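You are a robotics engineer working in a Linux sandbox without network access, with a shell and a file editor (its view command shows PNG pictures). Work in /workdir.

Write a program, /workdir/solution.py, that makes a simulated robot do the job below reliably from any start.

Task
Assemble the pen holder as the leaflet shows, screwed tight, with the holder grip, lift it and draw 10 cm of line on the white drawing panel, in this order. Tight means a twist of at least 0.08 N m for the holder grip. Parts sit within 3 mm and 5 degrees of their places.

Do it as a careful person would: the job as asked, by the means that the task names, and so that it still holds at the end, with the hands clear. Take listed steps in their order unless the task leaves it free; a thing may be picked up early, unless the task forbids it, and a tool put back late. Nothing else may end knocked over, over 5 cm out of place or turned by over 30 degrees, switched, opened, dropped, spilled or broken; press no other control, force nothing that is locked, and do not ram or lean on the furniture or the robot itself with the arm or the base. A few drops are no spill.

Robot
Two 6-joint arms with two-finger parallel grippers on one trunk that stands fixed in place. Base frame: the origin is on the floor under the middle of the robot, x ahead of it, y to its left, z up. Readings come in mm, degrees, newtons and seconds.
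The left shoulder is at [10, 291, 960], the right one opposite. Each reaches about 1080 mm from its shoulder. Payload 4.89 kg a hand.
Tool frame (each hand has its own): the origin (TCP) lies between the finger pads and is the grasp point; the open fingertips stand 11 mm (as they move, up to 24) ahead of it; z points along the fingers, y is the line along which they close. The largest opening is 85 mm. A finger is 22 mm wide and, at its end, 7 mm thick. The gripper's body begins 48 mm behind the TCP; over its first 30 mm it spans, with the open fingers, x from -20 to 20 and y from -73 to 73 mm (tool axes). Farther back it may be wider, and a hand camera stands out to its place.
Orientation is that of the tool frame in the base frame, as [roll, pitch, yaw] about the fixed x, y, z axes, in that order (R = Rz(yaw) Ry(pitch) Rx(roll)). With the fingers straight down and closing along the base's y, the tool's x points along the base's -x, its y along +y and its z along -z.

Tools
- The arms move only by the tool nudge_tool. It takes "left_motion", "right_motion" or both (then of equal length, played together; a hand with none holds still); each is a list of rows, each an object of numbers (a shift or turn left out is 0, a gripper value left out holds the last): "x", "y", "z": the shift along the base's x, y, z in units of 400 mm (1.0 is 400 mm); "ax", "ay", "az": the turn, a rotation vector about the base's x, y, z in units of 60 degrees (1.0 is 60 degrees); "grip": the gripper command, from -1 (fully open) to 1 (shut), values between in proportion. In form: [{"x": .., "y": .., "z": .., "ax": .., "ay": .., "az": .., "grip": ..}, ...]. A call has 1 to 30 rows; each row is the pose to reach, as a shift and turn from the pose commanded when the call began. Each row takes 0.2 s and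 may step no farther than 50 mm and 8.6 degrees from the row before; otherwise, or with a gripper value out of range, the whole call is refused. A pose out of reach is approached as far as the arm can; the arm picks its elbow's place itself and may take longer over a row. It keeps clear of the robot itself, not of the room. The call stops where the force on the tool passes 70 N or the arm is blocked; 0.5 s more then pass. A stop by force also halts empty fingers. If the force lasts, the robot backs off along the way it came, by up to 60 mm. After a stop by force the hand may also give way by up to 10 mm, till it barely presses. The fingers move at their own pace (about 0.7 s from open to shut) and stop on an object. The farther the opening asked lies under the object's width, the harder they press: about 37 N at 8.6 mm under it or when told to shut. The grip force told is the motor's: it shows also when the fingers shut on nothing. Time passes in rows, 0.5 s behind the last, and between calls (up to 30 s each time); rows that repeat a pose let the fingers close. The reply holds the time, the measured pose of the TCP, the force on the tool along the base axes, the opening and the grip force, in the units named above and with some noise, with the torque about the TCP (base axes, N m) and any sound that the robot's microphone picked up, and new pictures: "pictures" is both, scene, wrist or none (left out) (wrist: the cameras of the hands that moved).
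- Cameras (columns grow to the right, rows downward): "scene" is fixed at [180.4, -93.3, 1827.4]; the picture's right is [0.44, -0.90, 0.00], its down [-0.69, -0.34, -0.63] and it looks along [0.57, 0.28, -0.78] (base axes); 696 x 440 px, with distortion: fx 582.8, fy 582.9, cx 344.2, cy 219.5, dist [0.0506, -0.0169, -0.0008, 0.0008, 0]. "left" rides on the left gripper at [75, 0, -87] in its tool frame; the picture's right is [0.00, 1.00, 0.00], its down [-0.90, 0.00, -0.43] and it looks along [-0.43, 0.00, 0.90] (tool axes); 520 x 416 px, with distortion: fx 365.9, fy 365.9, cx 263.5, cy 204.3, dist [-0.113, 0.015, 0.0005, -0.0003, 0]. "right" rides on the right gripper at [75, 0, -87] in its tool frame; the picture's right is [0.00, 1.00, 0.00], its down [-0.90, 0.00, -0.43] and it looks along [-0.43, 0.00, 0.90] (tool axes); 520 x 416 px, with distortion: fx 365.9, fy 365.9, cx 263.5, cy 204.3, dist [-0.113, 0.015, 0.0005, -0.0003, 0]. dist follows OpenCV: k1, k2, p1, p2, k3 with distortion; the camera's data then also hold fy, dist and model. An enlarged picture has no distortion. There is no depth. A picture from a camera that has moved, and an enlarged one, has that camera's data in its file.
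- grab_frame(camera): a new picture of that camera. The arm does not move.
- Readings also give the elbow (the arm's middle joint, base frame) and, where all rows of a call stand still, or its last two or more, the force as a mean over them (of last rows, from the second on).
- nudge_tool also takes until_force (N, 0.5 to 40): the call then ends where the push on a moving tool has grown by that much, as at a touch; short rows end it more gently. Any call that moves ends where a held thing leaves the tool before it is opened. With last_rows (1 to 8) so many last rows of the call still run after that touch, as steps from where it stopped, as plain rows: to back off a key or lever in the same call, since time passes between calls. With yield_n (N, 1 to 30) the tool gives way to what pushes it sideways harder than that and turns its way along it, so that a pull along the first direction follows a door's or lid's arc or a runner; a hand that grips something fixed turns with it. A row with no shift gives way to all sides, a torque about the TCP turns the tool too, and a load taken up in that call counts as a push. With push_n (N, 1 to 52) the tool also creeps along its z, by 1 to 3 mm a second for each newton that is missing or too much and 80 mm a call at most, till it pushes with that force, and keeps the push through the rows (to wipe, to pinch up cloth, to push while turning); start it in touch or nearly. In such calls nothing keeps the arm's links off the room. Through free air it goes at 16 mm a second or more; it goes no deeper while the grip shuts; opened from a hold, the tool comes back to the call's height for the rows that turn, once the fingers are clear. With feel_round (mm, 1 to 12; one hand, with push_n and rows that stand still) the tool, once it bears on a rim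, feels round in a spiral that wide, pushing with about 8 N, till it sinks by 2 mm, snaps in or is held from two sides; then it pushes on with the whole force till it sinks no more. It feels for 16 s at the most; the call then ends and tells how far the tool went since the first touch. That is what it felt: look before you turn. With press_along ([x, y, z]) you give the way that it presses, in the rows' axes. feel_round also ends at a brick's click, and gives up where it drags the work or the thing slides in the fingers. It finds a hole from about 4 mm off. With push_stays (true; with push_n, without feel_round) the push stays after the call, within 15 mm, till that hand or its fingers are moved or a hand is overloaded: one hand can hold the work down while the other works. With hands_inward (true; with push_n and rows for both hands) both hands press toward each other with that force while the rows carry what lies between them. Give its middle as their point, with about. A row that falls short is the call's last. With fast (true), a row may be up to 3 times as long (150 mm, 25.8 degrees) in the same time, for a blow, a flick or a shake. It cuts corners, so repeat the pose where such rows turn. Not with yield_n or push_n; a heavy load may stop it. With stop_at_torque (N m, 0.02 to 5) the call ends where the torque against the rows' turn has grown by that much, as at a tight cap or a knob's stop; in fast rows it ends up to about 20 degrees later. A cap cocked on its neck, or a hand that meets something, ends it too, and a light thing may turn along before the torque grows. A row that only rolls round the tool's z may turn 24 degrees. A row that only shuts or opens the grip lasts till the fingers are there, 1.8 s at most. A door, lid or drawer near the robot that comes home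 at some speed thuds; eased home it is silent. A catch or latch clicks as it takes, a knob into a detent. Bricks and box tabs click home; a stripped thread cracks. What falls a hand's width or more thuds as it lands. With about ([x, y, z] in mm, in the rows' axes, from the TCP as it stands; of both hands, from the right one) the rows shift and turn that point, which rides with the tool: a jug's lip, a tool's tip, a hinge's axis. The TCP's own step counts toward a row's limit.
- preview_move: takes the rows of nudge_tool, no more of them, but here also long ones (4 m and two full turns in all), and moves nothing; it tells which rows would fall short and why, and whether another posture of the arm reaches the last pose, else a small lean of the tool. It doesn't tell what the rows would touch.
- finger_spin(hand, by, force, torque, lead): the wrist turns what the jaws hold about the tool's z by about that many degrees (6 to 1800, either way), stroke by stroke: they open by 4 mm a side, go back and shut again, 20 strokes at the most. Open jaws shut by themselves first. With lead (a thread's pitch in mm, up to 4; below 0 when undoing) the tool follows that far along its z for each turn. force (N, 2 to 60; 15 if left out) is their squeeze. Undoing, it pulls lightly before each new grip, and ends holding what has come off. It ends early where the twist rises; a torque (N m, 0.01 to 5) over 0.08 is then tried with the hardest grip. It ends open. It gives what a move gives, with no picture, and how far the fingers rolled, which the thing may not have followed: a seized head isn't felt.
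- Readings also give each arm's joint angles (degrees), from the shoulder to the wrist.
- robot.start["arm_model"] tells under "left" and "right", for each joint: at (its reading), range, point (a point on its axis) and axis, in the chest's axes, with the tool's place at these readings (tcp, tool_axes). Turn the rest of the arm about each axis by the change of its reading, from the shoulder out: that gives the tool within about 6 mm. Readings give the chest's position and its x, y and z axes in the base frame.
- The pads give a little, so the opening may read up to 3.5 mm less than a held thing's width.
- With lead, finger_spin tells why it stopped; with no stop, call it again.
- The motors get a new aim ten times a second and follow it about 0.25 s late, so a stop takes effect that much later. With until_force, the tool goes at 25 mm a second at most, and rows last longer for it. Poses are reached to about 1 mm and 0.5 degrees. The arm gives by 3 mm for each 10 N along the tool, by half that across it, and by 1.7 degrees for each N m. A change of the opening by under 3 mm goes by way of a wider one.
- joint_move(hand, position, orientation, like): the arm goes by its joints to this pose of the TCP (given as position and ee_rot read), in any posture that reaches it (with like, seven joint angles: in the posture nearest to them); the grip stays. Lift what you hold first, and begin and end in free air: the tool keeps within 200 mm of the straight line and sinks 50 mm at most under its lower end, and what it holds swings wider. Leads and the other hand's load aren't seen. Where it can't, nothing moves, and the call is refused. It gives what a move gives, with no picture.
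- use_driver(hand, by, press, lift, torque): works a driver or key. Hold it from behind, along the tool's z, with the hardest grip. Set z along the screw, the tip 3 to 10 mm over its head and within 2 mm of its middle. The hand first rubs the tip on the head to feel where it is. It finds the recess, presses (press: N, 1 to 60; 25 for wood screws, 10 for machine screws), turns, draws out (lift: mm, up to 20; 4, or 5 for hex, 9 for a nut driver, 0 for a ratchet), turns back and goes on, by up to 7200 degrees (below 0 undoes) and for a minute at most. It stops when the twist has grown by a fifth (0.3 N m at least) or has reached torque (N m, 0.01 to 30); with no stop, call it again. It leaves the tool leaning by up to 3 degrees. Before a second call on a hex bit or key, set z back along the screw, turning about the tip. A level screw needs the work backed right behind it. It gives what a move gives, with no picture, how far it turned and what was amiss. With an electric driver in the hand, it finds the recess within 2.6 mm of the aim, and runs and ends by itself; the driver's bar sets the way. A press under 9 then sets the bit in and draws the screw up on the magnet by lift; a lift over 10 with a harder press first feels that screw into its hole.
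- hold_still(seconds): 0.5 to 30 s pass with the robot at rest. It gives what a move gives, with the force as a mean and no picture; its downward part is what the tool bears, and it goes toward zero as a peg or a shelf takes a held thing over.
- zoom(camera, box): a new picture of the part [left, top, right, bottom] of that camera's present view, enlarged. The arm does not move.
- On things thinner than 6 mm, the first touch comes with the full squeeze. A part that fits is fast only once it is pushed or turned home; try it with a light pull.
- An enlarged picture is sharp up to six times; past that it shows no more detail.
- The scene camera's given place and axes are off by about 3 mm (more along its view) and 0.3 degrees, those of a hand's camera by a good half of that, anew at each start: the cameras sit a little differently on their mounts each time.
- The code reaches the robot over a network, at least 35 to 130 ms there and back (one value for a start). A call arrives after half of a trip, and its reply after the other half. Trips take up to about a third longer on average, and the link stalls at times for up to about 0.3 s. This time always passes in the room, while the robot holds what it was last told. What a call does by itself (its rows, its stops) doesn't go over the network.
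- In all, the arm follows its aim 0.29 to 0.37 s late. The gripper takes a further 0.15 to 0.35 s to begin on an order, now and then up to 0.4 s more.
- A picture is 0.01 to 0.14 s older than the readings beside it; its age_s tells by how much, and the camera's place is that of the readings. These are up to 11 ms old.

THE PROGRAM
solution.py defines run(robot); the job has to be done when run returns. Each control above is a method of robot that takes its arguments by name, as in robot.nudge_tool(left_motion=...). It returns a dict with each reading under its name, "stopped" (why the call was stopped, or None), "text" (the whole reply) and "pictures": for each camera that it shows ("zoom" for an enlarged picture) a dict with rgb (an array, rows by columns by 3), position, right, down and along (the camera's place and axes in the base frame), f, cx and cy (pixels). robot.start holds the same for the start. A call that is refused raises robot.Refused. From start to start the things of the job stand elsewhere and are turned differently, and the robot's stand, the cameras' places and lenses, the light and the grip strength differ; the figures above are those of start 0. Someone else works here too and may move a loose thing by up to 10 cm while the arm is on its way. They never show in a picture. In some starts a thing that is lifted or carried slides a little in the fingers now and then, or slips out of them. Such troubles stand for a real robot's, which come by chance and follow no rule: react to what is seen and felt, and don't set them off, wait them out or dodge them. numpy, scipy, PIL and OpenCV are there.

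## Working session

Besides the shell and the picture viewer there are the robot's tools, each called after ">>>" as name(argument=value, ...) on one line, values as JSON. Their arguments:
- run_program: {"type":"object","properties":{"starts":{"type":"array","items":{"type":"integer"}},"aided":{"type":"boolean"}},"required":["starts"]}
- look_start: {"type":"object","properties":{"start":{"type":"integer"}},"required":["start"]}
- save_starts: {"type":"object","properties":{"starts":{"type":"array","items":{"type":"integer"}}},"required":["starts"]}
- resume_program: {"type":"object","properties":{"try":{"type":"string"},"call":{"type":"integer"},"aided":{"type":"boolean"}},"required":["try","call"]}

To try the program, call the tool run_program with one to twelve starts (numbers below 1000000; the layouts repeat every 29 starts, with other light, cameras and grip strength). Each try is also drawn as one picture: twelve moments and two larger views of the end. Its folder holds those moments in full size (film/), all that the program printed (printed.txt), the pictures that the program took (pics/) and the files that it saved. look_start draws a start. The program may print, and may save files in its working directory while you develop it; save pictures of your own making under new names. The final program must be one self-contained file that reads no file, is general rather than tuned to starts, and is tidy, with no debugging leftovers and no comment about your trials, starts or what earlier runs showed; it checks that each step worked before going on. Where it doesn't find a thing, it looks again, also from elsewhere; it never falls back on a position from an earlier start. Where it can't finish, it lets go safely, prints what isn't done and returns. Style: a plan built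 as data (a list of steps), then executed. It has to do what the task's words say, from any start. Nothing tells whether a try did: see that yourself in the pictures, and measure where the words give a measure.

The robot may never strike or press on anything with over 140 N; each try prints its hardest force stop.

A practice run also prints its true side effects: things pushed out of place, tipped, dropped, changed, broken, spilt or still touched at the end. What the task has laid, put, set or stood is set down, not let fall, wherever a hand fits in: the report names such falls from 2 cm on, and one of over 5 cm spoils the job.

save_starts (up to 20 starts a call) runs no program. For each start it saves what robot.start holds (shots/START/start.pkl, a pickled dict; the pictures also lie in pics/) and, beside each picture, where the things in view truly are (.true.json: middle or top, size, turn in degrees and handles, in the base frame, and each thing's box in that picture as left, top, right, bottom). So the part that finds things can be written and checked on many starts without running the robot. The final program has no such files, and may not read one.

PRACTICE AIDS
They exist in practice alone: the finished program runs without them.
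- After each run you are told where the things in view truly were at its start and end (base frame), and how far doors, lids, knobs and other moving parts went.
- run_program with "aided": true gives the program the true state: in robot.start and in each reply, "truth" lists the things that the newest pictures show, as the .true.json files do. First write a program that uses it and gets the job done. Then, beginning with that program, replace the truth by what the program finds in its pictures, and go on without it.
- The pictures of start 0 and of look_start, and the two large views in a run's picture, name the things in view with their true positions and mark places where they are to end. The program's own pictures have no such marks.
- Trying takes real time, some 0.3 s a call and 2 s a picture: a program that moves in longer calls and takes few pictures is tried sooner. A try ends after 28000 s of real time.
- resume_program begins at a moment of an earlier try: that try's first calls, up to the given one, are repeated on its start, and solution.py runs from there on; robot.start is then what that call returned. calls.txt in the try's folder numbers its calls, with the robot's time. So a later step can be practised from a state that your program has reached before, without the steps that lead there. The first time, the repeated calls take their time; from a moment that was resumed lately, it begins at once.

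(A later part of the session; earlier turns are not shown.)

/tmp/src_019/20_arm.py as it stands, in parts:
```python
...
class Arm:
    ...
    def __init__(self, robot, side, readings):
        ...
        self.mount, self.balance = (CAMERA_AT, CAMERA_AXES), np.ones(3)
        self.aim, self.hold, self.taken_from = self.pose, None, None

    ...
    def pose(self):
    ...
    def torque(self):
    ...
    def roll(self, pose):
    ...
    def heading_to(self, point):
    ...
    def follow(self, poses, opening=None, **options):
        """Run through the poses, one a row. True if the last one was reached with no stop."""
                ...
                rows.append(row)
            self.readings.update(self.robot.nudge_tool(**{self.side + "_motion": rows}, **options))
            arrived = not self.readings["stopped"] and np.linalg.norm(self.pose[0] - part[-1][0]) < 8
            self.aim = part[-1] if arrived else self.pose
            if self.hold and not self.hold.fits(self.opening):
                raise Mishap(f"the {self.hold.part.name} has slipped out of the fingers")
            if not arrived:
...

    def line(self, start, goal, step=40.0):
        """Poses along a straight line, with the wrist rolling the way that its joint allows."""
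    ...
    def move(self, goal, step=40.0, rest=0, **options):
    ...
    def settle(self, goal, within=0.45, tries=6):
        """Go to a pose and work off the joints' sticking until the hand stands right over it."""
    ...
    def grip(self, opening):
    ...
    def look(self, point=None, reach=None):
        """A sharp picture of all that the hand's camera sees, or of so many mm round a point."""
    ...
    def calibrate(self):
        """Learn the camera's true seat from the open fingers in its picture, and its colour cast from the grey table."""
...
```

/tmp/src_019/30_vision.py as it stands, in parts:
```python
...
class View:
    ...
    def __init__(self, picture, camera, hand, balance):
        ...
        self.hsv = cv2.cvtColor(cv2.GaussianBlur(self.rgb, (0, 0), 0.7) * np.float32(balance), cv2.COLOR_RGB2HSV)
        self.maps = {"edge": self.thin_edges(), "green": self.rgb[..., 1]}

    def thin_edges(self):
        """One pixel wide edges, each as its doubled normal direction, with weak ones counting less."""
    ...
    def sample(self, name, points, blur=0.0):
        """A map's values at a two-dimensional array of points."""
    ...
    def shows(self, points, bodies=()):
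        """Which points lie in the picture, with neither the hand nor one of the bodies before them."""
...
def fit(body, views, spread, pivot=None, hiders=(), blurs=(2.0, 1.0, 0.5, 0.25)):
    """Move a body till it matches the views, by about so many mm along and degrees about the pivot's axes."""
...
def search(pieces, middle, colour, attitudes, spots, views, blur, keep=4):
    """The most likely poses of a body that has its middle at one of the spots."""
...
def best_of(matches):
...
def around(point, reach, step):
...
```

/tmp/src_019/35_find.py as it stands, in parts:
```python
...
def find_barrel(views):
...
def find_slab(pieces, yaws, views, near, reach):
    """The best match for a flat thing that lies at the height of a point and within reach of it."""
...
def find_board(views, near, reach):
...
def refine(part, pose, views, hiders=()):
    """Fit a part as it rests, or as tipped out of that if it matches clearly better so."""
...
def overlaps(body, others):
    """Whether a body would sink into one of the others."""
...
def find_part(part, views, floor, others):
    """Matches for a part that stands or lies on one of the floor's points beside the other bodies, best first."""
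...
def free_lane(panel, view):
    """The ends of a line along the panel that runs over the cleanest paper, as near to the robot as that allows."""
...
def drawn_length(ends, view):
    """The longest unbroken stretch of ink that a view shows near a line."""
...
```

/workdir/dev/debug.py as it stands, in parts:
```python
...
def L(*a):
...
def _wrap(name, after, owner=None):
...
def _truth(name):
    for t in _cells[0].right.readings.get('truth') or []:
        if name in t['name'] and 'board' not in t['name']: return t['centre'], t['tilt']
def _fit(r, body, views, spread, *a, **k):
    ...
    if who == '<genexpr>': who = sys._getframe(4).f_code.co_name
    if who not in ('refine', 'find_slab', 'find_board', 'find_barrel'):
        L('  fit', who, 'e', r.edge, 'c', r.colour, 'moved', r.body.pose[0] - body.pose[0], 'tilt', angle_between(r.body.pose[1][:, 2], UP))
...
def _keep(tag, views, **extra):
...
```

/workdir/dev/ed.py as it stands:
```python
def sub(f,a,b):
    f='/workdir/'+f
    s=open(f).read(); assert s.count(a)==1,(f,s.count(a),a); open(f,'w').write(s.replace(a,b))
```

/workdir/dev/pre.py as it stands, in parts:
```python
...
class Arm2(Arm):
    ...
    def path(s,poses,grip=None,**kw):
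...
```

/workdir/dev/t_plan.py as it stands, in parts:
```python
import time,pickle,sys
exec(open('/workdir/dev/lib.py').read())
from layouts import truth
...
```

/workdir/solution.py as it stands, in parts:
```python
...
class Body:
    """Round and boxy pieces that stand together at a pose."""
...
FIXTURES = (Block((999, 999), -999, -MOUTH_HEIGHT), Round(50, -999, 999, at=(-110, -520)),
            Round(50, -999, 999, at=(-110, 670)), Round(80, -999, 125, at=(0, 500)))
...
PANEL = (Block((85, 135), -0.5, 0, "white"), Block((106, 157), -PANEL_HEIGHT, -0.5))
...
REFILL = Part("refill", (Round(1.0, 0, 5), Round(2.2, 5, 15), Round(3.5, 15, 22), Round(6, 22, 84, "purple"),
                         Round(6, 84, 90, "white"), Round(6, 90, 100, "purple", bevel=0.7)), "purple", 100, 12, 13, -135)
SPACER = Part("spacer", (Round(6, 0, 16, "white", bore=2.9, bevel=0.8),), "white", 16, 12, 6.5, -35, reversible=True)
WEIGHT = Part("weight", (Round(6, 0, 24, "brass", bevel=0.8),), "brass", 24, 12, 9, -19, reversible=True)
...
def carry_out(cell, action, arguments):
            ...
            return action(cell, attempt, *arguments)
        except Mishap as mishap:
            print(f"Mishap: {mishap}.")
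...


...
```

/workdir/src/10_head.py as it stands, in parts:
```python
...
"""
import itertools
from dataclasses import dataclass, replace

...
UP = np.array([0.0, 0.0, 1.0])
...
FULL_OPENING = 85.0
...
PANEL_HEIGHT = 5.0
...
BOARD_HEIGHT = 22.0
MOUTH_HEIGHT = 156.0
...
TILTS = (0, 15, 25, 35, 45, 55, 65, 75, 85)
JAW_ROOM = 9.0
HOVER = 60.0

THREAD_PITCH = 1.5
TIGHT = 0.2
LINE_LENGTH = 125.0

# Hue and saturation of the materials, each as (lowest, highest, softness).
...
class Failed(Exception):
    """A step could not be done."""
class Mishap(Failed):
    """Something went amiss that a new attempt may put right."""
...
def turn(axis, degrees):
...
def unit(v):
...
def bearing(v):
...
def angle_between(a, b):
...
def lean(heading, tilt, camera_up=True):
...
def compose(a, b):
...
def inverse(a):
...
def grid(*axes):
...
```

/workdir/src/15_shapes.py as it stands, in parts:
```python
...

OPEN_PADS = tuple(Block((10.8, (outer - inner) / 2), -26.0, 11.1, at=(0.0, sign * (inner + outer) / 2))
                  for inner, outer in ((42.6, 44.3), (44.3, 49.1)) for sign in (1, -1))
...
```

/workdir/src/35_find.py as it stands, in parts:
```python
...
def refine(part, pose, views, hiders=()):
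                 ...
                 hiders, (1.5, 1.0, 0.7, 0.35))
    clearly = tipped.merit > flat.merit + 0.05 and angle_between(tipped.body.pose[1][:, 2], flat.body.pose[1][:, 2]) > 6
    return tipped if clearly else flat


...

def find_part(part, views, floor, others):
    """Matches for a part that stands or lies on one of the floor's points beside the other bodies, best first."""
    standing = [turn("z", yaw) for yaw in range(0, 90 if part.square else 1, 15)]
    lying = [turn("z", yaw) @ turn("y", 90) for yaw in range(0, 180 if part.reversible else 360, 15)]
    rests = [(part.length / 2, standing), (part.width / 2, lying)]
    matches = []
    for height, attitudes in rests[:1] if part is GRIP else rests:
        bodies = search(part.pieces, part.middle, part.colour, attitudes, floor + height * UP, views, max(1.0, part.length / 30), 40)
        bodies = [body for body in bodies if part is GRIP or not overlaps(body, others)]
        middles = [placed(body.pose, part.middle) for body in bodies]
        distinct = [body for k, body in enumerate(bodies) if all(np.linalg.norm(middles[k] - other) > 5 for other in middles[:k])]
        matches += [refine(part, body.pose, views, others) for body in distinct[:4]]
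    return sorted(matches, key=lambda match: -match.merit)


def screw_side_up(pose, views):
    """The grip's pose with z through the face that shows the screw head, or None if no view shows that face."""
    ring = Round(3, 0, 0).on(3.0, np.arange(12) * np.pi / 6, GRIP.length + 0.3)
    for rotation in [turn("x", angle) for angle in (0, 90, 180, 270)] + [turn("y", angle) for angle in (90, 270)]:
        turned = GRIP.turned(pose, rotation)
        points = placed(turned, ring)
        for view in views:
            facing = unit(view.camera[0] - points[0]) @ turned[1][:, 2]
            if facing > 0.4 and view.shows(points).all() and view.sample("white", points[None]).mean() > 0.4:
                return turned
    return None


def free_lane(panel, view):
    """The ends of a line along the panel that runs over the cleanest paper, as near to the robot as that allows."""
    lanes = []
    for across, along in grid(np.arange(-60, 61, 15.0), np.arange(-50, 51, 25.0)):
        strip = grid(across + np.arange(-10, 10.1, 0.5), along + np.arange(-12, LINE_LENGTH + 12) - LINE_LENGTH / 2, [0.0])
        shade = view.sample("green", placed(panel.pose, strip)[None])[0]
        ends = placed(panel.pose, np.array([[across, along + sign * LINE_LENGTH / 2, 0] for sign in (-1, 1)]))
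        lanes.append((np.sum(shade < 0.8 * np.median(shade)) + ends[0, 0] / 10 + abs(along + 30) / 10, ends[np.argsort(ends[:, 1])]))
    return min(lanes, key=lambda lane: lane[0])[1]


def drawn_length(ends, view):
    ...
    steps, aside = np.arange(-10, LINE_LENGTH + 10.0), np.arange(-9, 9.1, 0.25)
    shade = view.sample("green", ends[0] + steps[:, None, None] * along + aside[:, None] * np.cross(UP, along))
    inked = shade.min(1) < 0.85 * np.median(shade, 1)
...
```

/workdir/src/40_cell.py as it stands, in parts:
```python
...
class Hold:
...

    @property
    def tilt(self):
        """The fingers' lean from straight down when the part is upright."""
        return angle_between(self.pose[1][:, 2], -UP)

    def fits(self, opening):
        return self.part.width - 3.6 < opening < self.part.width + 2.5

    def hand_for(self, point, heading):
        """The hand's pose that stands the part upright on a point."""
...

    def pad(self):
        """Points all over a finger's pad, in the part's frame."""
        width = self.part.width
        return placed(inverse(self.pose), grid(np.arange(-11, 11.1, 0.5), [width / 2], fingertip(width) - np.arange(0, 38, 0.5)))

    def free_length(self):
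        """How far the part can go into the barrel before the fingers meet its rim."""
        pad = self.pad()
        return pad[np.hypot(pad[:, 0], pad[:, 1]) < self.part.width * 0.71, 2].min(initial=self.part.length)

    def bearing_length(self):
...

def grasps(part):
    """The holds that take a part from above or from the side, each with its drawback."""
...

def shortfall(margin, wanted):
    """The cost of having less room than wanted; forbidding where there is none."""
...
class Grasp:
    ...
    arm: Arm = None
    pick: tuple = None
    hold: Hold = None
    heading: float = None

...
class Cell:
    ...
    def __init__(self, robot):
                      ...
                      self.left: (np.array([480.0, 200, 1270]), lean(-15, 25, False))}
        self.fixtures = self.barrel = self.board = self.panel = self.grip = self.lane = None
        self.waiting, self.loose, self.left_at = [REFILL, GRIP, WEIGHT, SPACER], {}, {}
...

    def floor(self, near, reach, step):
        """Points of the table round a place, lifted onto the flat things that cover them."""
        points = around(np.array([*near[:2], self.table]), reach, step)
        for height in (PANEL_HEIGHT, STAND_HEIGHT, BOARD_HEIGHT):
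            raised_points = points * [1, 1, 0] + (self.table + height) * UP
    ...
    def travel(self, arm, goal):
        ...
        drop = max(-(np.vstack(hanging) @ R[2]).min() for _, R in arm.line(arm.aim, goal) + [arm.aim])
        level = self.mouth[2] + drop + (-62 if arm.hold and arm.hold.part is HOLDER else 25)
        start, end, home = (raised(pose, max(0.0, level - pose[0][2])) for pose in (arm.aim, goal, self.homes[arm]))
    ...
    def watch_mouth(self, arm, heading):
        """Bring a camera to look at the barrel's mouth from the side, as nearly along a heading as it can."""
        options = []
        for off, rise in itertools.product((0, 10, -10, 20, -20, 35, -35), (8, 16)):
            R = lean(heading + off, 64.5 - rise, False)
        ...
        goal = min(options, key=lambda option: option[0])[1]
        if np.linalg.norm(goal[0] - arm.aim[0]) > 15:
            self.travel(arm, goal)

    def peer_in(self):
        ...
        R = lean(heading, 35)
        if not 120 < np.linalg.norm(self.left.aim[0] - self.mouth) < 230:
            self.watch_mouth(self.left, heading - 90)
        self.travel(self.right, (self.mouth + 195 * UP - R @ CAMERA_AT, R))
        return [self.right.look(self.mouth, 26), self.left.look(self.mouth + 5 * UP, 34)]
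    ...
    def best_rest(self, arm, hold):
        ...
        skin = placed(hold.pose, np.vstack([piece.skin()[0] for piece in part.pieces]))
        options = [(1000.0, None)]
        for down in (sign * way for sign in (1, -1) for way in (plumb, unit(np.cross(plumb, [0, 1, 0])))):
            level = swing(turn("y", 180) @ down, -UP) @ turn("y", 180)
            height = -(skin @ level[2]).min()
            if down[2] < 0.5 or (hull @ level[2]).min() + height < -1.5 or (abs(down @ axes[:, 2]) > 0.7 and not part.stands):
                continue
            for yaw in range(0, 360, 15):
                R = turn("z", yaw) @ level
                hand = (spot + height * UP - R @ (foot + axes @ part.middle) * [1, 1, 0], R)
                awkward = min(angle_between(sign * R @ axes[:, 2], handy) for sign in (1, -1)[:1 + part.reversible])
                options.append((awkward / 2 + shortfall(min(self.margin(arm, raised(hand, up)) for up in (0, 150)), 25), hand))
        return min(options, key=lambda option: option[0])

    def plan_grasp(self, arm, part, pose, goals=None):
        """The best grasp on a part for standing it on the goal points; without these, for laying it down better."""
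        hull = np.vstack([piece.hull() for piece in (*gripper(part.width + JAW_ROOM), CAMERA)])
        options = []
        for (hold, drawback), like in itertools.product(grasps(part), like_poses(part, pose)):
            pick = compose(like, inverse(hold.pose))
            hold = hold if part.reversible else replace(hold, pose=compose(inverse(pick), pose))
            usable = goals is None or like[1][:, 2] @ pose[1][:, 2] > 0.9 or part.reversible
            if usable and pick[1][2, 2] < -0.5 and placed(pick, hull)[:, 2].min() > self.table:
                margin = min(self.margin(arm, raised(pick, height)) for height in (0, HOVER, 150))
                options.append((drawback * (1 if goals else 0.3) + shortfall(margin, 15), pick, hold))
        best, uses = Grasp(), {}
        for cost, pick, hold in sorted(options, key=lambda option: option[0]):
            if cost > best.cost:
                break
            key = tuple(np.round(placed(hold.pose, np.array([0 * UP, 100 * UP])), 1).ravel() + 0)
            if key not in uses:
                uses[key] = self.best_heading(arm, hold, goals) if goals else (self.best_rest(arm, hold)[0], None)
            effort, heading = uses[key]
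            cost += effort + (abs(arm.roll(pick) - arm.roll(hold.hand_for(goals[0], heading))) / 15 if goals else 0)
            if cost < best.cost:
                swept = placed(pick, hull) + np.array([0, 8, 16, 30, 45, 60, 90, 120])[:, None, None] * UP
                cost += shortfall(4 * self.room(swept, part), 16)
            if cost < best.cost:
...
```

View /tmp/m.png

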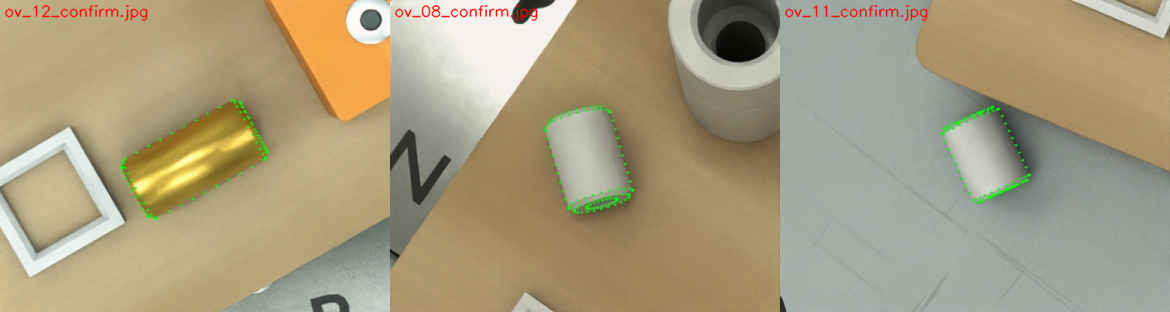

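```bash
cd /workdir && python3 - <<'E'
import sys,re; sys.path.insert(0,'/workdir/dev')
from ed import sub
s=open('src/40_cell.py').read()
a=s.index('def grasps(part):'); b=s.index('def shortfall')
s=s[:a]+'''def working_grasps(part, pose):
    """The grasps with which a part can be stood upright, each as its drawback, the hand's pose and the hold."""
    liked_tilt, liked_camera = (0, False) if part is HOLDER else (33, True)
    likes = [part.turned(pose, turn("y", over) @ turn("z", spin))
             for over in (0, 180)[:1 + part.reversible] for spin in range(0, 360, 90 if part.square else 10)]
    for tilt, camera_up, beyond in itertools.product(TILTS, (True, False), {10.0, part.depth}):
        hand = lean(0, tilt, camera_up)
        across = np.array([beyond - (pad(part.width) @ hand[0]).max(), 0, 0])
        height = part.free - Hold(part, inverse((across, hand))).free_length()
        hold = Hold(part, inverse((across + height * UP, hand)), camera_up)
        if hold.bearing_length() > 4:
            frailty = 3 * max(0, 7 - hold.bearing_length()) + 10 - beyond
            drawback = frailty + abs(tilt - liked_tilt) / 3 + 15 * (camera_up != liked_camera)
            yield from ((drawback, compose(like, inverse(hold.pose)), hold) for like in likes)


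def passing_grasps(part, pose):
    """The grasps that serve to move a part aside. A small round part may be taken askew, as it swings into line."""
    handle, axes = placed(pose, part.handle), pose[1]
    lying = abs(axes[2, 2]) < 0.7
    for tilt, camera_up, aside in itertools.product((0, 15, 30, 45), (True, False), (0, 5, -5)):
        hand = lean(bearing(axes[:, 2 if lying else 0]), tilt, camera_up)
        points = pad(part.width) @ hand.T * [1, 1, 1]
        level = points[np.abs(points[:, 2] - points[:, 2].min() - part.depth) < 0.5].mean(0)
        grasp = (aside * unit(hand[:, 0] * [1, 1, 0]) + part.width / 2 * hand[:, 1] - level, hand)
        for spin in range(0, 360, 10 if part.reversible else 90 if part is GRIP else 180):
            pick = compose((handle, turn("z", spin)), grasp)
            swung = compose((handle, turn("z", spin * part.reversible)), (pose[0] - handle, axes))
            askew = abs(np.sin(np.radians(spin))) * (lying and part.reversible)
            yield 25 * askew + 2 * abs(aside) + tilt / 5, pick, Hold(part, compose(inverse(pick), swung), camera_up)


'''+s[b:]
a=s.index('    def plan_grasp(')
s=s[:a]+'''    def plan_grasp(self, arm, part, pose, goals=None):
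        """The best grasp on a part for standing it on the goal points; without these, for laying it down better."""
        skin = placed(pose, np.vstack([piece.skin()[0] for piece in part.pieces]))
        skin = skin[np.linalg.norm(skin - placed(pose, part.handle), axis=1) < 22]
        options = [(drawback + shortfall(min(self.margin(arm, raised(pick, up)) for up in (0, HOVER, 150)), 15), pick, hold)
                   for drawback, pick, hold in (working_grasps if goals else passing_grasps)(part, pose) if pick[1][2, 2] < -0.5]
        best, uses = Grasp(), {}
        for cost, pick, hold in sorted(options, key=lambda option: option[0]):
            if cost > best.cost:
                break
            key = np.round(placed(hold.pose, np.array([0 * UP, 100 * UP]))).astype(int).tobytes()
            if key not in uses:
                uses[key] = self.best_heading(arm, hold, goals) if goals else (self.best_rest(arm, hold)[0], None)
            effort, heading = uses[key]
            cost += effort + (abs(arm.roll(pick) - arm.roll(hold.hand_for(goals[0], heading))) / 15 if goals else 0)
            opening = max(part.width, 2 * np.abs((skin - pick[0]) @ pick[1][:, 1]).max()) + JAW_ROOM
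            if cost < best.cost:
                hull = placed(pick, np.vstack([piece.hull() for piece in (*gripper(opening), CAMERA)]))
                cost += shortfall(4 * self.room(hull + np.array([0, 8, 16, 30, 45, 60, 90, 120])[:, None, None] * UP, part), 16)
            if cost < best.cost:
                best = Grasp(cost, arm, pick, opening, hold, heading)
        return best
'''
s=s.replace('''    pick: tuple = None
''','''    pick: tuple = None
    opening: float = None
''')
s=s.replace('''    def pad(self):
        """Points all over a finger's pad, in the part's frame."""
        width = self.part.width
        return placed(inverse(self.pose), grid(np.arange(-11, 11.1, 0.5), [width / 2], fingertip(width) - np.arange(0, 38, 0.5)))

''','')
s=s.replace('''        pad = self.pad()
        return pad[np.hypot(pad[:, 0], pad[:, 1]) < self.part.width * 0.71, 2].min(initial=self.part.length)
''','''        points = placed(inverse(self.pose), pad(self.part.width))
        return points[np.hypot(points[:, 0], points[:, 1]) < self.part.width * 0.71, 2].min(initial=self.part.length)
''')
s=s.replace('''        pad = self.pad()
        heights = pad[(np.abs(pad[:, 0]) < 0.5) & (pad[:, 2] < self.part.length), 2]
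''','''        points = placed(inverse(self.pose), pad(self.part.width))
        heights = points[(np.abs(points[:, 0]) < 0.5) & (points[:, 2] < self.part.length), 2]
''')
s=s.replace('''    def fits(self, opening):
        return self.part.width - 3.6 < opening < self.part.width + 2.5

''','''    def fits(self, opening):
        return opening > self.part.width - 3.6

''')
s=s.replace('pad(part.width) @ hand.T * [1, 1, 1]','pad(part.width) @ hand.T')
open('src/40_cell.py','w').write(s)
sub('src/15_shapes.py','''OPEN_PADS = ''','''def pad(opening):
    """Points all over a finger's pad, in the tool frame."""
    return grid(np.arange(-11, 11.1, 0.5), [opening / 2], fingertip(opening) - np.arange(0, 38, 0.5))


OPEN_PADS = ''')
sub('src/15_shapes.py','''    @property
    def stands(self):''','''    @property
    def depth(self):
        """How far the fingers may pass its axis when it lies flat."""
        return min(10.0, self.width / 2 - 1.7)

    @property
    def stands(self):''')
E
sed -i 's/^AX=.*/AX=[52,63,103]/' dev/t_plan.py; timeout 570 python3 dev/t_plan.py 5 11 16 27
```

```text
5 refill r  1 t35U f82.0 ; spacer r 19 t35D f5.5 ; weight r 57 t15U f10.0 ; grip r 18 t35D f6.0 3.5s
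11 refill r  1 t35U f82.0 ; spacer ----- | r 59 t90D f-3.0 l 59 t90D f-3.0 ; weight r 11 t35U f10.0 ; grip r 11 t35U f6.0 8.4s
16 refill r  4 t45U f82.0 ; spacer ----- | r 67 t90U f2.0 l 67 t90U f2.0 ; weight r  1 t35U f10.0 ; grip r 17 t35U f6.0 9.1s
27 refill r  1 t35U f82.0 ; spacer r 19 t35U f5.5 ; weight r 29 t45U f10.0 ; grip r 16 t35U f6.0 2.3s
```

```bash
cd /workdir && cat > src/50_look.py <<'E'

# ---------------------------------------------------------------- looking

def survey(cell):
    """Find the barrel and the parts board with both hand cameras, from further places if need be."""
    arms = (cell.left, cell.right)
    for shift in LOOKOUTS:
        for arm in arms:
            lookout = (cell.homes[arm][0] + shift, cell.homes[arm][1])
            if cell.barrel:
                cell.travel(arm, lookout)
            else:
                arm.move(lookout, rest=1, opening=FULL_OPENING)
                arm.calibrate()
        views = [arm.look() for arm in arms]
        barrel = find_barrel(views)
        if barrel.merit > 0.6:
            board = find_board(views, barrel.body.pose[0] + (BOARD_HEIGHT - MOUTH_HEIGHT) * UP, 400)
            if board.merit > 0.65:
                cell.barrel, cell.board = barrel.body, board.body
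                cell.fixtures = cell.fixtures or Body(FIXTURES, barrel.body.pose)
                panel = find_slab(PANEL, range(0, 180, 6), views[:1], cell.mouth + (PANEL_HEIGHT - MOUTH_HEIGHT) * UP, 400)
                cell.panel = panel.body if panel.edge > 0.4 else cell.panel
                return
    raise Mishap("the barrel and the parts board are not to be seen")


def sight_mouth(cell, views, hiders=()):
    """Fit the barrel anew in two views, and bring the second camera in line with the first."""
    above, beside = views
    both = fit(cell.barrel, views, [2.5, 2.5, 1.5, 0, 0, 0], hiders=hiders)
    if both.edge < 0.55:
        return False
    cell.barrel = fit(both.body, [above], [0.7, 0.7, 0, 0, 0, 0], hiders=hiders, blurs=(0.5, 0.25)).body
    seen = fit(cell.barrel, [beside], [0.7, 0.5, 0, 0, 0, 0], (cell.mouth, beside.camera[1]), hiders, (0.5, 0.25)).body
    beside.camera = (beside.camera[0] + cell.mouth - seen.pose[0], beside.camera[1])
    return True


def sight_on_barrel(cell, part):
    """The pose of a part that is in or on the barrel, or of the holder in its stand; None if it is not there."""
    above, beside = views = cell.peer_in()
    if sunk_part(cell.mouth, above) is part:
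        return cell.seat(part), np.eye(3)
    hiders = [] if part is HOLDER else [cell.barrel]
    guesses = [Body(part.pieces, (cell.mouth + (top - part.length) * UP, turn("z", yaw)))
               for top in (6, 17, 27, 37) for yaw in range(0, 90 if part.square else 1, 30)]
    matches = [fit(guess, views, [1.5, 1.5, 3, 2, 2, 12], (cell.mouth, np.eye(3)), hiders) for guess in guesses]
    match = best_of(match for match in matches if match.body.pose[0][2] + part.length > cell.mouth[2] + 2.5)
    side = match.body and fit(match.body, [beside], [0.3, 0.3, 0.3, 0, 0, 0], hiders=hiders, blurs=(0.5,))
    return match.body.pose if side and side.edge > 0.4 and side.colour > 0.3 else None


def seated(cell, part, pose):
    """Whether a part, if it was seen, sits in its place; the grip may be screwed down further."""
    if pose is None:
        return False
    excess = pose[0][2] - cell.seat(part)[2]
    upright = angle_between(pose[1][:, 2], UP) < 4 or not part.square
    return upright and -2.5 - THREAD_LENGTH * (part is GRIP) < excess < 2.5


def confirm(cell, arm, part, views, floor):
    """The pose of a part, if the views show it on that floor and an enlarged picture bears this out."""
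    others = cell.bodies(but=part)
    for match in find_part(part, views, floor, others)[:5]:
        if match.merit < 0.55:
            break
        middle = placed(match.body.pose, part.middle)
        close = arm.look(middle, 12 + part.length * 0.6)
        match = refine(part, match.body.pose, [*views, close], others)
        check = fit(match.body, [close], [0.5, 0.5, 0, 0, 0, 1], hiders=others, blurs=(0.5, 0.25))
        if check.edge > 0.55 and check.merit > 0.8:
            pose = match.body.pose
            if part is not GRIP:
                return pose
            further = (cell.look_at(arm, middle, 27, side, back) for side, back in ((0, 38), (38, 5), (-38, 5)))
            for view in itertools.chain([close], further):
                if upright := screw_side_up(pose, view, others):
                    return upright
    return None


def note_neighbours(cell, part, views, spot):
    """Bring up to date where the other loose parts stand round a spot."""
    others = [other for other in cell.waiting if other is not part]
    cell.loose = {other: pose for other, pose in cell.loose.items()
                  if other in others and np.abs(pose[0] - spot)[:2].max() > SEARCH_REACH}
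    for other in others:
        if other not in cell.loose:
            match = best_of(find_part(other, views, cell.floor(spot, other), cell.bodies()))
            if match.edge > 0.45 and match.merit > 0.8:
                cell.loose[other] = match.body.pose


def locate(cell, part, attempt):
    """Find a part: first where it was left, then on the board, then all over the table."""
    likely = cell.left_at.get(part, cell.board.pose[0])
    spots = cell.mouth + grid([-260, -70, 120], np.arange(-380, 381, 190), [0])
    spots = [likely, likely, cell.board.pose[0], *sorted(spots, key=lambda spot: np.linalg.norm(spot - likely))]
    for number, spot in enumerate(spots):
        spot = np.array([*spot[:2], cell.table + 25])
        arm = cell.left if spot[1] > cell.mouth[1] + (-60 if part is HOLDER else 60) else cell.right
        if np.linalg.norm((cell.other(arm).aim[0] - spot)[:2]) < 230:
            cell.park(cell.other(arm))
        views = [cell.look_at(arm, spot, SEARCH_REACH + part.length / 4, side) for side in SIDES[(attempt + number) % len(SIDES)]]
        if np.linalg.norm(spot - cell.board.pose[0]) < 110:
            board = find_board(views, cell.board.pose[0], 120)
            cell.board = board.body if board.merit > 0.65 else cell.board
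        note_neighbours(cell, part, views, spot)
        if pose := confirm(cell, arm, part, views, cell.floor(spot, part)):
            return pose
    raise Mishap(f"the {part.name} is not to be seen")


def sight_hold(arm, views):
    """Fit the held part between the fingers, allowing for its having slid there."""
    part, hand = arm.hold.part, arm.pose
    body = Body(part.pieces, compose(hand, arm.hold.pose))
    pivot = (placed(body.pose, part.handle), hand[1])
    match = best_of(fit(body, views, [slide, 0.4, slide, 0.6, swivel, 0.6], pivot, [arm.hand], blurs)
                    for slide, swivel, blurs in ((1.5, 3, (1.5, 0.8, 0.4, 0.25)), (5, 14, (4, 2.5, 1.5, 0.8, 0.4, 0.25))))
    if match.edge < 0.45:
        raise Mishap(f"the {part.name} does not sit in the fingers as it should")
    arm.hold.pose = compose(inverse(hand), match.body.pose)


def sight_panel(cell):
    """Find the drawing panel from above, and give that view."""
    arm = cell.left
    for shift in LOOKOUTS:
        if cell.panel:
            view = cell.look_at(arm, cell.panel.pose[0], 150, distance=360)
            panel = fit(cell.panel, [view], [4, 4, 0, 0, 0, 1.5], blurs=(4, 2, 0.8))
            if panel.edge > 0.5:
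                cell.panel = panel.body
                return view
        cell.travel(arm, (cell.homes[arm][0] + shift, cell.homes[arm][1]))
        panel = find_slab(PANEL, range(0, 180, 6), [arm.look()], cell.mouth + (PANEL_HEIGHT - MOUTH_HEIGHT) * UP, 400)
        cell.panel = panel.body if panel.edge > 0.4 else None
    raise Mishap("the drawing panel is not to be seen")


def line_is_drawn(cell):
    length = drawn_length(cell.lane, cell.look_at(cell.left, cell.lane.mean(0), 85))
    print(f"The line measures {length} mm.")
    return length > LINE_NEEDED

E
cat > src/55_handle.py <<'E'

# ---------------------------------------------------------------- handling

def pick_up(cell, grasp, pose):
    """Look once more at a part that lies at a pose, grasp it and lift it."""
    arm, hold, part = grasp.arm, grasp.hold, grasp.hold.part
    cell.travel(arm, raised(grasp.pick, HOVER))
    handle = placed(pose, part.handle)
    view = arm.look(handle, 20 + part.length / 4)
    seen = fit(Body(part.pieces, pose), [view], [1.5, 1.5, 0, 0, 0, 2], (handle, np.eye(3)), cell.bodies(but=part))
    cell.left_at[part] = handle
    if seen.edge < 0.5:
        raise Mishap(f"the {part.name} is no longer where it was seen")
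    pick = compose(seen.body.pose, compose(inverse(pose), grasp.pick))
    arm.grip(grasp.opening)
    if not (arm.move(raised(pick, 30), step=20) and arm.settle(raised(pick, 30), within=0.7)):
        raise Mishap(f"the way to the {part.name} is blocked")
    if not arm.move(raised(arm.aim, pick[0][2] - arm.pose[0][2]), step=5, rest=1, until_force=6):
        if arm.pose[0][2] > pick[0][2] + 2.5:
            raise Mishap(f"the fingers met something beside the {part.name}")
        arm.move(raised(arm.aim, 1.0))
    arm.grip(0)
    if not hold.fits(arm.opening) or arm.opening > grasp.opening - JAW_ROOM + 2.5:
        raise Mishap(f"the fingers did not get hold of the {part.name}")
    slip = (pick[0] - arm.pose[0]) @ arm.pose[1]
    arm.hold = replace(hold, pose=(hold.pose[0] + slip * [1, 0, 1], hold.pose[1]))
    if not arm.move(raised(arm.aim, 50), step=15):
        raise Mishap(f"the {part.name} does not come free")


def let_go(arm):
    """Open the fingers a little, draw them up, and open them wide."""
    arm.hold = None
    arm.grip(min(arm.opening + JAW_ROOM, FULL_OPENING))
    arm.move(raised(arm.aim, 50), step=20)
    arm.grip(FULL_OPENING)


def set_down(cell, arm):
    """Lay the held part on the free front of the table."""
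    cell.park(cell.other(arm))
    hand = cell.best_rest(arm, arm.hold)[1]
    cell.travel(arm, raised(hand, 30))
    arm.move(raised(hand, -1), step=4, rest=1, until_force=4)
    cell.left_at[arm.hold.part] = placed(compose(arm.pose, arm.hold.pose), arm.hold.part.middle)
    let_go(arm)


def take(cell, arm, part, goals, attempt, pose=None):
    """Pick up a part so that it can be stood on the goal points, laying it down better first if need be.

    Gives the heading at which to bring it there."""
    for _ in range(4):
        pose = pose or locate(cell, part, attempt)
        grasp = cell.plan_grasp(arm, part, pose, goals)
        if grasp.cost > 70:
            cell.park(cell.other(arm))
            grasp = cell.plan_grasp(arm, part, pose, goals)
        if grasp.cost > 90:
            cell.park(arm)
            grasp = min(grasp, *(cell.plan_grasp(hand, part, pose) for hand in (arm, cell.other(arm))), key=lambda plan: plan.cost)
        if grasp.arm is None:
            raise Mishap(f"no hand can get at the {part.name}")
        pick_up(cell, grasp, pose)
        if grasp.heading is not None:
            return grasp.heading
        set_down(cell, grasp.arm)
        pose = None
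    raise Mishap(f"the {part.name} does not come to lie well")


def line_up(cell, heading):
    """Hold the part upright beside the mouth, and measure both in the same two pictures. Gives the heading to go on with."""
    arm, part = cell.right, cell.right.hold.part
    for _ in range(4):
        if cell.margin(arm, arm.hold.hand_for(cell.mouth, heading)) < 0:
            heading = cell.best_heading(arm, arm.hold, [cell.mouth, cell.mouth + 40 * UP])[1]
        cell.watch_mouth(cell.left, heading - 90)
        short = cell.mouth + turn("z", heading) @ arm.hold.stand_off()
        goal = arm.hold.hand_for(short, heading)
        if np.linalg.norm(goal[0] - arm.aim[0]) > 60:
            cell.travel(arm, goal)
        else:
            arm.move(goal, step=15, rest=1)
        between, reach = (short + cell.mouth) / 2, 22 + np.linalg.norm(short - cell.mouth) / 2
        views = [arm.look(between + min(part.length, 60) / 2 * UP, reach), cell.left.look(between + 6 * UP, reach)]
        if not sight_mouth(cell, views, [*cell.mounted(), arm.hand, Body(part.pieces, compose(arm.pose, arm.hold.pose))]):
            survey(cell)
            continue
        sight_hold(arm, views)
        foot, attitude = compose(arm.pose, arm.hold.pose)
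        if angle_between(attitude[:, 2], UP) < 4 and np.linalg.norm(foot - short) < 6:
            return heading
    raise Mishap(f"the {part.name} cannot be lined up with the barrel")


def lower_in(cell, heading):
    """Lower the held part into the mouth; where it meets the rim, try again a little aside."""
    arm, part = cell.right, cell.right.hold.part
    for attempt in range(8):
        afresh = attempt in (0, 2, 5)
        if afresh:
            heading = line_up(cell, heading)
        depth = 2 - part.seat if part is GRIP else min(arm.hold.free_length() - 0.5, -part.seat)
        enough = -1.8 - part.seat if part is GRIP else min(max(depth - 2, 1.5), 40)
        if depth < 2:
            raise Mishap(f"too little of the {part.name} stands out of the fingers")
        aside = 0.8 * turn("z", 144 * attempt)[:, 0] * (not afresh)
        arm.settle(arm.hold.hand_for(cell.mouth + aside + (8 if part is GRIP else 3) * UP, heading))
        foot = compose(arm.pose, arm.hold.pose)[0]
        arm.move(raised(arm.aim, cell.mouth[2] - depth - foot[2]), step=4, rest=1, until_force=5)
        reached = cell.mouth[2] - compose(arm.pose, arm.hold.pose)[0][2]
        if reached > enough:
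            return
        arm.move(raised(arm.aim, reached + 10), step=10)
    raise Mishap(f"the {part.name} does not go onto the barrel")


def plan_strokes(cell, arm):
    """The least tilt at which an arm can turn the grip by over a quarter, with the lowest and highest heading for that."""
    direct, hub = arm.heading_to(cell.mouth), cell.mouth + 25 * UP
    for tilt in (0, 12, 20, 28, 36):
        def clear(heading):
            return all(cell.margin(arm, (hub + height * UP, lean(heading, tilt, False))) > 3 for height in (0, 45))

        low, high = (list(itertools.takewhile(clear, direct + sign * np.arange(0, 145, 5))) for sign in (-1, 1))
        if low and high[-1] - low[-1] >= 100:
            return tilt, low[-1], high[-1]
    raise Failed("no arm can turn the grip")


def tighten(arm, wrench, heading, low, rest):
    """Turn on in small steps till the twist stands at the tight mark. Gives the heading reached, and whether it does."""
    for heading in np.arange(heading, max(heading - 24, low - 4), -1.5):
        arm.move(wrench(heading), rest=2)
        if arm.torque[2] - rest > TIGHT:
            return heading, True
    return heading, False


def turn_grip(cell, pose):
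    """Turn the grip clockwise, stroke by stroke, till it is tight. True if it has become so."""
    arm = cell.left
    cell.watch_mouth(cell.right, cell.right.heading_to(cell.mouth) + 10)
    tilt, low, high = plan_strokes(cell, arm)
    yaw, foot, turned, tight = bearing(pose[1][:, 0]), pose[0][2], 0.0, False
    start = high - (high - yaw) % 90

    def wrench(heading, sinking=True):
        height = max(foot - sinking * (start - heading) / 360 * THREAD_PITCH, cell.seat(GRIP)[2] - THREAD_LENGTH)
        return np.array([*cell.mouth[:2], height + 9 + fingertip(GRIP.width) * np.cos(np.radians(tilt))]), lean(heading, tilt, False)

    cell.travel(arm, raised(wrench(start), 45))
    arm.grip(GRIP.width * 2.1)
    arm.move(wrench(start), step=5, until_force=6)
    while not tight and turned < 6 * 360:
        arm.settle(wrench(start), within=0.7)
        arm.grip(GRIP.width - 3)
        if abs(arm.opening - GRIP.width) > 3:
            raise Mishap("the fingers did not get hold of the grip")
        rest, headings = arm.torque[2], np.linspace(start, low, int((start - low) / 5) + 2)
        yaw = low
        if not arm.follow([wrench(heading) for heading in headings[1:]], stop_at_torque=0.1):
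            yaw = min(np.arange(start, low, -0.5), key=lambda heading: np.abs(wrench(heading)[1] - arm.aim[1]).sum())
            yaw, tight = tighten(arm, wrench, yaw, low, rest)
        arm.grip(GRIP.width * 2.1)
        turned, foot = turned + start - yaw, foot - (start - yaw) / 360 * THREAD_PITCH
        start = high - (high - yaw) % 90
        if not tight:
            arm.follow([wrench(heading, False) for heading in np.linspace(yaw, start, int(abs(start - yaw) / 8) + 2)[1:]])
    let_go(arm)
    return tight


def take_holder(cell, points, attempt):
    """Pick up the holder by its grip, from its stand or from where it has fallen, for standing it on the points."""
    pose = sight_on_barrel(cell, HOLDER) if attempt else cell.holder
    cell.watch_mouth(cell.right, cell.right.heading_to(cell.mouth) + 10)
    return take(cell, cell.left, HOLDER, [*points, cell.seat(HOLDER), cell.seat(HOLDER) + 70 * UP], attempt, pose)


def stand_holder(cell):
    """Put the held holder back into its stand, its square collar turned as it sat there."""
    arm, seat = cell.left, cell.seat(HOLDER)

    def hand_for(height, twist):
        askew = bearing(cell.holder[1][:, 0]) - bearing(compose(arm.hold.hand_for(seat, 0), arm.hold.pose)[1][:, 0])
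        heading = cell.best_heading(arm, arm.hold, [seat, seat + 70 * UP], askew + twist + np.arange(0, 360, 90))[1]
        return arm.hold.hand_for(seat + height * UP, heading)

    def short():
        return compose(arm.pose, arm.hold.pose)[0][2] - seat[2]

    cell.watch_mouth(cell.right, cell.right.heading_to(cell.mouth) + 10)
    for tries_left, twist in reversed(list(enumerate((1.5, -1, 4, 1.5)))):
        cell.travel(arm, hand_for(72, twist))
        sight_hold(arm, [arm.look(seat + 150 * UP, 55), cell.right.look(seat + 130 * UP, 85)])
        arm.move(hand_for(72, twist))
        arm.settle(hand_for(58, twist))
        arm.move(raised(arm.aim, -59), step=4, rest=1, until_force=7)
        if 3 < short() < 45:
            arm.follow([arm.aim] * 3, push_n=8, feel_round=2.5, press_along=[0, 0, -1])
        if short() < (3 if tries_left else 30):
            return let_go(arm)
    raise Mishap("the holder does not go back into its stand")

E
cat > src/60_steps.py <<'E'

# ---------------------------------------------------------------- the steps

def find_work(cell, attempt):
    """Find the barrel and the parts board, and take the place and height of the barrel's mouth from close by."""
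    survey(cell)
    if not sight_mouth(cell, cell.peer_in()):
        raise Mishap("the barrel's mouth cannot be made out")


def put_in(cell, attempt, part):
    """Fetch a part and lower it into the barrel, or the grip onto it."""
    pose = sight_on_barrel(cell, part) if attempt else None
    if not seated(cell, part, pose):
        lower_in(cell, take(cell, cell.right, part, [cell.mouth, cell.mouth + 40 * UP], attempt, pose))
        let_go(cell.right)
        cell.left_at[part] = cell.mouth
        pose = sight_on_barrel(cell, part)
        if not seated(cell, part, pose):
            raise Mishap(f"the {part.name} is not in its place")
    cell.waiting, cell.topmost = [other for other in cell.waiting if other is not part], pose


def screw_on(cell, attempt):
    """Screw the grip down till it is tight, and see that it has come home."""
    if attempt:
        put_in(cell, attempt, GRIP)
    tight = turn_grip(cell, cell.topmost)
    cell.holder = sight_on_barrel(cell, HOLDER)
    if not (tight and seated(cell, HOLDER, cell.holder)):
        raise Mishap("the grip does not screw home")


def draw_line(cell, attempt):
    """Lift the holder by its grip, draw a line on clean paper, stand the holder back, and measure the line."""
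    arm = cell.left
    if cell.lane is not None and line_is_drawn(cell):
        return
    view = sight_panel(cell)
    start, end = lane = free_lane(cell.panel, view)
    heading = take_holder(cell, [start, end, start + 90 * UP], attempt)
    cell.travel(arm, arm.hold.hand_for(start + 25 * UP, heading))
    sight_hold(arm, [arm.look(start + 100 * UP, 55)])
    arm.move(arm.hold.hand_for(start + 10 * UP, heading), step=10)
    if arm.move(raised(arm.aim, -25), step=1.0, until_force=2):
        raise Mishap("the tip does not meet the panel")
    touch, cell.lane = raised(arm.pose, 1.3), lane
    arm.move(touch, rest=1)
    arm.move((touch[0] + end - start, touch[1]), step=4.5, rest=1)
    arm.move(raised(arm.aim, 20), step=10)
    stand_holder(cell)
    if not line_is_drawn(cell):
        raise Mishap("the line is too short")


def secure_holder(cell, attempt):
    """See that the holder stands in its stand, and bring it there if it does not."""
    for _ in range(3):
        if seated(cell, HOLDER, sight_on_barrel(cell, HOLDER)):
            return
        take_holder(cell, [], attempt + 1)
        stand_holder(cell)
    raise Mishap("the holder does not stay in its stand")


def clear_hands(cell, attempt):
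    for arm in sorted((cell.left, cell.right), key=lambda arm: -arm.aim[0][2]):
        cell.park(arm)


def free_hands(cell):
    """Note what has slipped, put down what is still held, and draw the fingers up, open."""
    for arm in (cell.left, cell.right):
        if arm.hold and not arm.hold.fits(arm.opening):
            cell.left_at[arm.hold.part] = placed(compose(arm.pose, arm.hold.pose), arm.hold.part.middle)
            arm.hold = None
        if arm.hold:
            set_down(cell, arm)
        elif arm.opening < FULL_OPENING - 5:
            let_go(arm)

E
cat > src/90_plan.py <<'E'

# ---------------------------------------------------------------- the plan

PLAN = [
    ("find the barrel and the parts", find_work, ()),
    ("put the refill into the barrel", put_in, (REFILL,)),
    ("put the spacer into the barrel", put_in, (SPACER,)),
    ("put the weight into the barrel", put_in, (WEIGHT,)),
    ("set the grip on the barrel", put_in, (GRIP,)),
    ("screw the grip tight", screw_on, ()),
    ("lift the holder and draw the line", draw_line, ()),
    ("leave the holder in its stand", secure_holder, ()),
    ("take the hands away", clear_hands, ()),
]
ATTEMPTS = 4


def carry_out(cell, action, arguments):
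    """Do one step, and begin it again with free hands after a mishap."""
    for attempt in range(ATTEMPTS):
        try:
            free_hands(cell)
            return action(cell, attempt, *arguments)
        except (Mishap, cell.refused) as mishap:
            print(f"Mishap: {mishap}.")
    raise Failed(f"{ATTEMPTS} attempts failed")


def run(robot):
    cell = Cell(robot)
    for number, (name, action, arguments) in enumerate(PLAN):
        try:
            carry_out(cell, action, arguments)
        except Failed as failure:
            print(f"Stopped: {failure}. Not done: {'; '.join(step[0] for step in PLAN[number:])}.")
            with contextlib.suppress(Failed):
                carry_out(cell, clear_hands, ())
            return
    print("All done.")
E
rm src/50_steps.py; python3 - <<'E'
import sys,re; sys.path.insert(0,'/workdir/dev')
from ed import sub
sub('src/10_head.py','import itertools\n','import contextlib\nimport itertools\n')
sub('src/10_head.py','''THREAD_PITCH = 1.5
TIGHT = 0.2
LINE_LENGTH = 125.0
''','''# Looking: shifts of the hands from their homes, pairs of angles to see a spot from, and half the width searched round it.
LOOKOUTS = ((0, 0, 0), (60, 80, 20), (-40, -80, 40))
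SIDES = ((12, -10), (-16, 6), (20, 0))
SEARCH_REACH = 115.0

THREAD_PITCH = 1.5
THREAD_LENGTH = 4.7
TIGHT = 0.2
LINE_LENGTH = 125.0
LINE_NEEDED = 105.0
''')
sub('src/20_arm.py','self.aim, self.hold, self.taken_from = self.pose, None, None','self.aim, self.hold = self.pose, None')
sub('src/20_arm.py','''            self.readings.update(self.robot.nudge_tool(**{self.side + "_motion": rows}, **options))
''','''            try:
                self.readings.update(self.robot.nudge_tool(**{self.side + "_motion": rows}, **options))
            except self.robot.Refused as refusal:
                raise Mishap(f"a move was refused: {refusal}") from refusal
''')
sub('src/90_plan.py','except (Mishap, cell.refused) as mishap','except Mishap as mishap')
sub('src/30_vision.py','''        self.maps = {"edge": self.thin_edges(), "green": self.rgb[..., 1]}
''','''        self.maps = {"edge": self.thin_edges(), "rgb": self.rgb}
''')
s=open('src/35_find.py').read()
a=s.index('def find_part('); b=s.index('def free_lane')
s=s[:a]+'''def find_part(part, views, floor, others):
    """Matches for a part that stands or lies on one of the floor's points beside the other bodies, best first."""
    standing = part.length / 2, [turn("z", yaw) for yaw in range(0, 90 if part.square else 1, 15)]
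    lying = part.width / 2, [turn("z", yaw) @ turn("y", 90) for yaw in (range(0, 180, 15) if part.reversible else range(0, 360, 10))]
    matches = []
    for height, attitudes in [standing] * (part is not HOLDER) + [lying] * (part is not GRIP):
        bodies = search(part.pieces, part.middle, part.colour, attitudes, floor + height * UP, views, max(1.0, part.length / 30), 40)
        bodies = [body for body in bodies if part.square or not overlaps(body, others)]
        middles = [placed(body.pose, part.middle) for body in bodies]
        distinct = [body for k, body in enumerate(bodies) if all(np.linalg.norm(middles[k] - other) > 5 for other in middles[:k])]
        matches += [refine(part, body.pose, views, others) for body in distinct[:4]]
    return sorted(matches, key=lambda match: -match.merit)


def screw_side_up(pose, view, hiders):
    """The grip's pose with z through its screw head, if the view shows that or the threaded hole opposite it; else None."""
    for rotation in [turn("x", angle) for angle in (0, 90, 180, 270)] + [turn("y", angle) for angle in (90, 270)]:
        face = GRIP.turned(pose, rotation)
        rings = placed(face, np.array([ring(radius, GRIP.length + 0.3) for radius in (3.0, 6.3, 10.3)]))
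        if unit(view.camera[0] - rings[0, 0]) @ face[1][:, 2] > 0.4 and view.shows(rings[1], hiders).all():
            head, hole, plain = np.median(view.sample("rgb", rings), 1)
            if np.linalg.norm(hole - plain) > 0.3 * np.linalg.norm(plain):
                return GRIP.turned(face, turn("y", 180))
            if np.linalg.norm(head - plain) > 0.2 * np.linalg.norm(plain):
                return face
    return None


def sunk_part(mouth, view):
    """What lies topmost down in the shade of the barrel, seen from above: the refill is an even disc, the spacer a light ring."""
    outer, inner, rim = np.median(view.sample("rgb", mouth + np.array([ring(4.3, -25), ring(1.0, -25), ring(7.3, 0)])), 1)
    if outer[1] < 0.5 * inner[1] or outer.max() > 0.6 * view.rgb.max():
        return None
    return REFILL if outer[1] < 1.35 * inner[1] else SPACER


'''+s[b:]
s=s.replace('''    outer, inner, rim = np.median(view.sample("rgb", mouth + np.array([ring(4.3, -25), ring(1.0, -25), ring(7.3, 0)])), 1)''','''    outer, inner = np.median(view.sample("rgb", mouth + np.array([ring(4.3, -25), ring(1.0, -25)])), 1)''')
s=s.replace('view.sample("green", placed(panel.pose, strip)[None])[0]','view.sample("rgb", placed(panel.pose, strip)[None])[0, :, 1]')
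s=s.replace('''view.sample("green", ends[0] + steps[:, None, None] * along + aside[:, None] * np.cross(UP, along))''','''view.sample("rgb", ends[0] + steps[:, None, None] * along + aside[:, None] * np.cross(UP, along))[..., 1]''')
s=s.replace('''    clearly = tipped.merit > flat.merit + 0.05 and angle_between(tipped.body.pose[1][:, 2], flat.body.pose[1][:, 2]) > 6
    return tipped if clearly else flat
''','''    tip = angle_between(tipped.body.pose[1][:, 2], flat.body.pose[1][:, 2])
    return tipped if tipped.merit > flat.merit + 0.05 and tip > 150 / part.length else flat
''')
open('src/35_find.py','w').write(s)
sub('src/40_cell.py','self.fixtures = self.barrel = self.board = self.panel = self.grip = self.lane = None','self.fixtures = self.barrel = self.board = self.panel = self.topmost = self.holder = self.lane = None')
sub('src/40_cell.py','''    def floor(self, near, reach, step):
        """Points of the table round a place, lifted onto the flat things that cover them."""
        points = around(np.array([*near[:2], self.table]), reach, step)
''','''    def floor(self, near, part):
        """Points of the table round a place, close enough to find a part on, lifted onto the flat things that cover them."""
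        points = around(np.array([*near[:2], self.table]), SEARCH_REACH, max(1.5, part.length / 30))
''')
sub('src/40_cell.py','(-62 if arm.hold and arm.hold.part is HOLDER else 25)','(-62 if arm.hold and arm.hold.part is HOLDER else 32)')
sub('src/40_cell.py','''        if np.linalg.norm(goal[0] - arm.aim[0]) > 15:
''','''        if np.linalg.norm(goal[0] - arm.aim[0]) > 50 or angle_between(goal[1][:, 0], arm.aim[1][:, 0]) > 25:
''')
sub('src/40_cell.py','''        if not 120 < np.linalg.norm(self.left.aim[0] - self.mouth) < 230:
            self.watch_mouth(self.left, heading - 90)
''','''        self.watch_mouth(self.left, heading - 90)
''')
sub('src/40_cell.py','''        options = [(1000.0, None)]
''','''        options = []
''')
sub('src/40_cell.py','''            height = -(skin @ level[2]).min()
            if down[2] < 0.5 or (hull @ level[2]).min() + height < -1.5 or (abs(down @ axes[:, 2]) > 0.7 and not part.stands):
                continue
            for yaw in range(0, 360, 15):
''','''            fall = max(0.0, (skin @ level[2]).min() - (hull @ level[2]).min() + 1)
            height = fall - (skin @ level[2]).min()
            risk = 4 * fall + 300 * (abs(down @ axes[:, 2]) > 0.7 and not part.stands)
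            for yaw in range(0, 360 if down[2] > 0.3 else 0, 15):
''')
sub('src/40_cell.py','''                options.append((awkward / 2 + shortfall(min(self.margin(arm, raised(hand, up)) for up in (0, 150)), 25), hand))
''','''                margin = min(self.margin(arm, raised(hand, up)) for up in (0, 150))
                options.append((risk + awkward / 2 + shortfall(margin, 25), hand))
''')
# debug
s=open('dev/debug.py').read()
s=re.sub(r"_wrap\('plan_grasp'.*\n", "_wrap('plan_grasp', lambda r, cell, arm, part, *a: L('grasp', part.name, arm.side, 'cost', r.cost, *(() if r.arm is None else ('at', r.pick[0], 'z', r.pick[1][:, 2], 'tilt', r.hold.tilt, r.hold.camera_up, 'heading', r.heading, 'margin', cell.margin(arm, r.pick), 'open', r.opening))), Cell)\n", s)
s=re.sub(r"_wrap\('sight_seated'.*\n", "_wrap('sight_on_barrel', lambda r, cell, part: L('seated', part.name, r and (round(r[0][2] - cell.seat(part)[2], 1), round(angle_between(r[1][:, 2], UP), 1), round(bearing(r[1][:, 0]), 1)), 'true', _truth(part.name)))\n_wrap('locate', lambda r, cell, part, *a: L('located', part.name, placed(r, part.middle), 'axis', r[1][:, 2], 'true', _truth(part.name)))\n_wrap('set_down', lambda r, cell, arm: L('set down', {p.name: v.round().tolist() for p, v in cell.left_at.items()}))\n_wrap('sunk_part', lambda r, m, v: L('  sunk', r and r.name, np.median(v.sample('rgb', m + np.array([ring(4.3, -25), ring(1.0, -25)])), 1).round(), v.rgb.max()))\n", s)
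s=re.sub(r"_wrap\('view_pair'.*\n", "_wrap('note_neighbours', lambda r, cell, part, views, spot: _keep('pair', views, spot=spot, board=cell.board.pose))\n", s)
s=s.replace("""    if who not in ('refine', 'find_slab', 'find_board', 'find_barrel'):""","""    if who not in ('refine', 'find_slab', 'find_board', 'find_barrel', '<listcomp>') and not (who == 'sight_on_barrel' and len(views) > 1):""")
s=s.replace("if name in t['name'] and 'board' not in t['name']","if name.replace('holder', 'barrel') in t['name'] and 'board' not in t['name']")
open('dev/debug.py','w').write(s)
E
dev/build.sh dev/debug.py; python3 -m pyflakes solution.py 2>/dev/null | head
```

```text
(no output)
```

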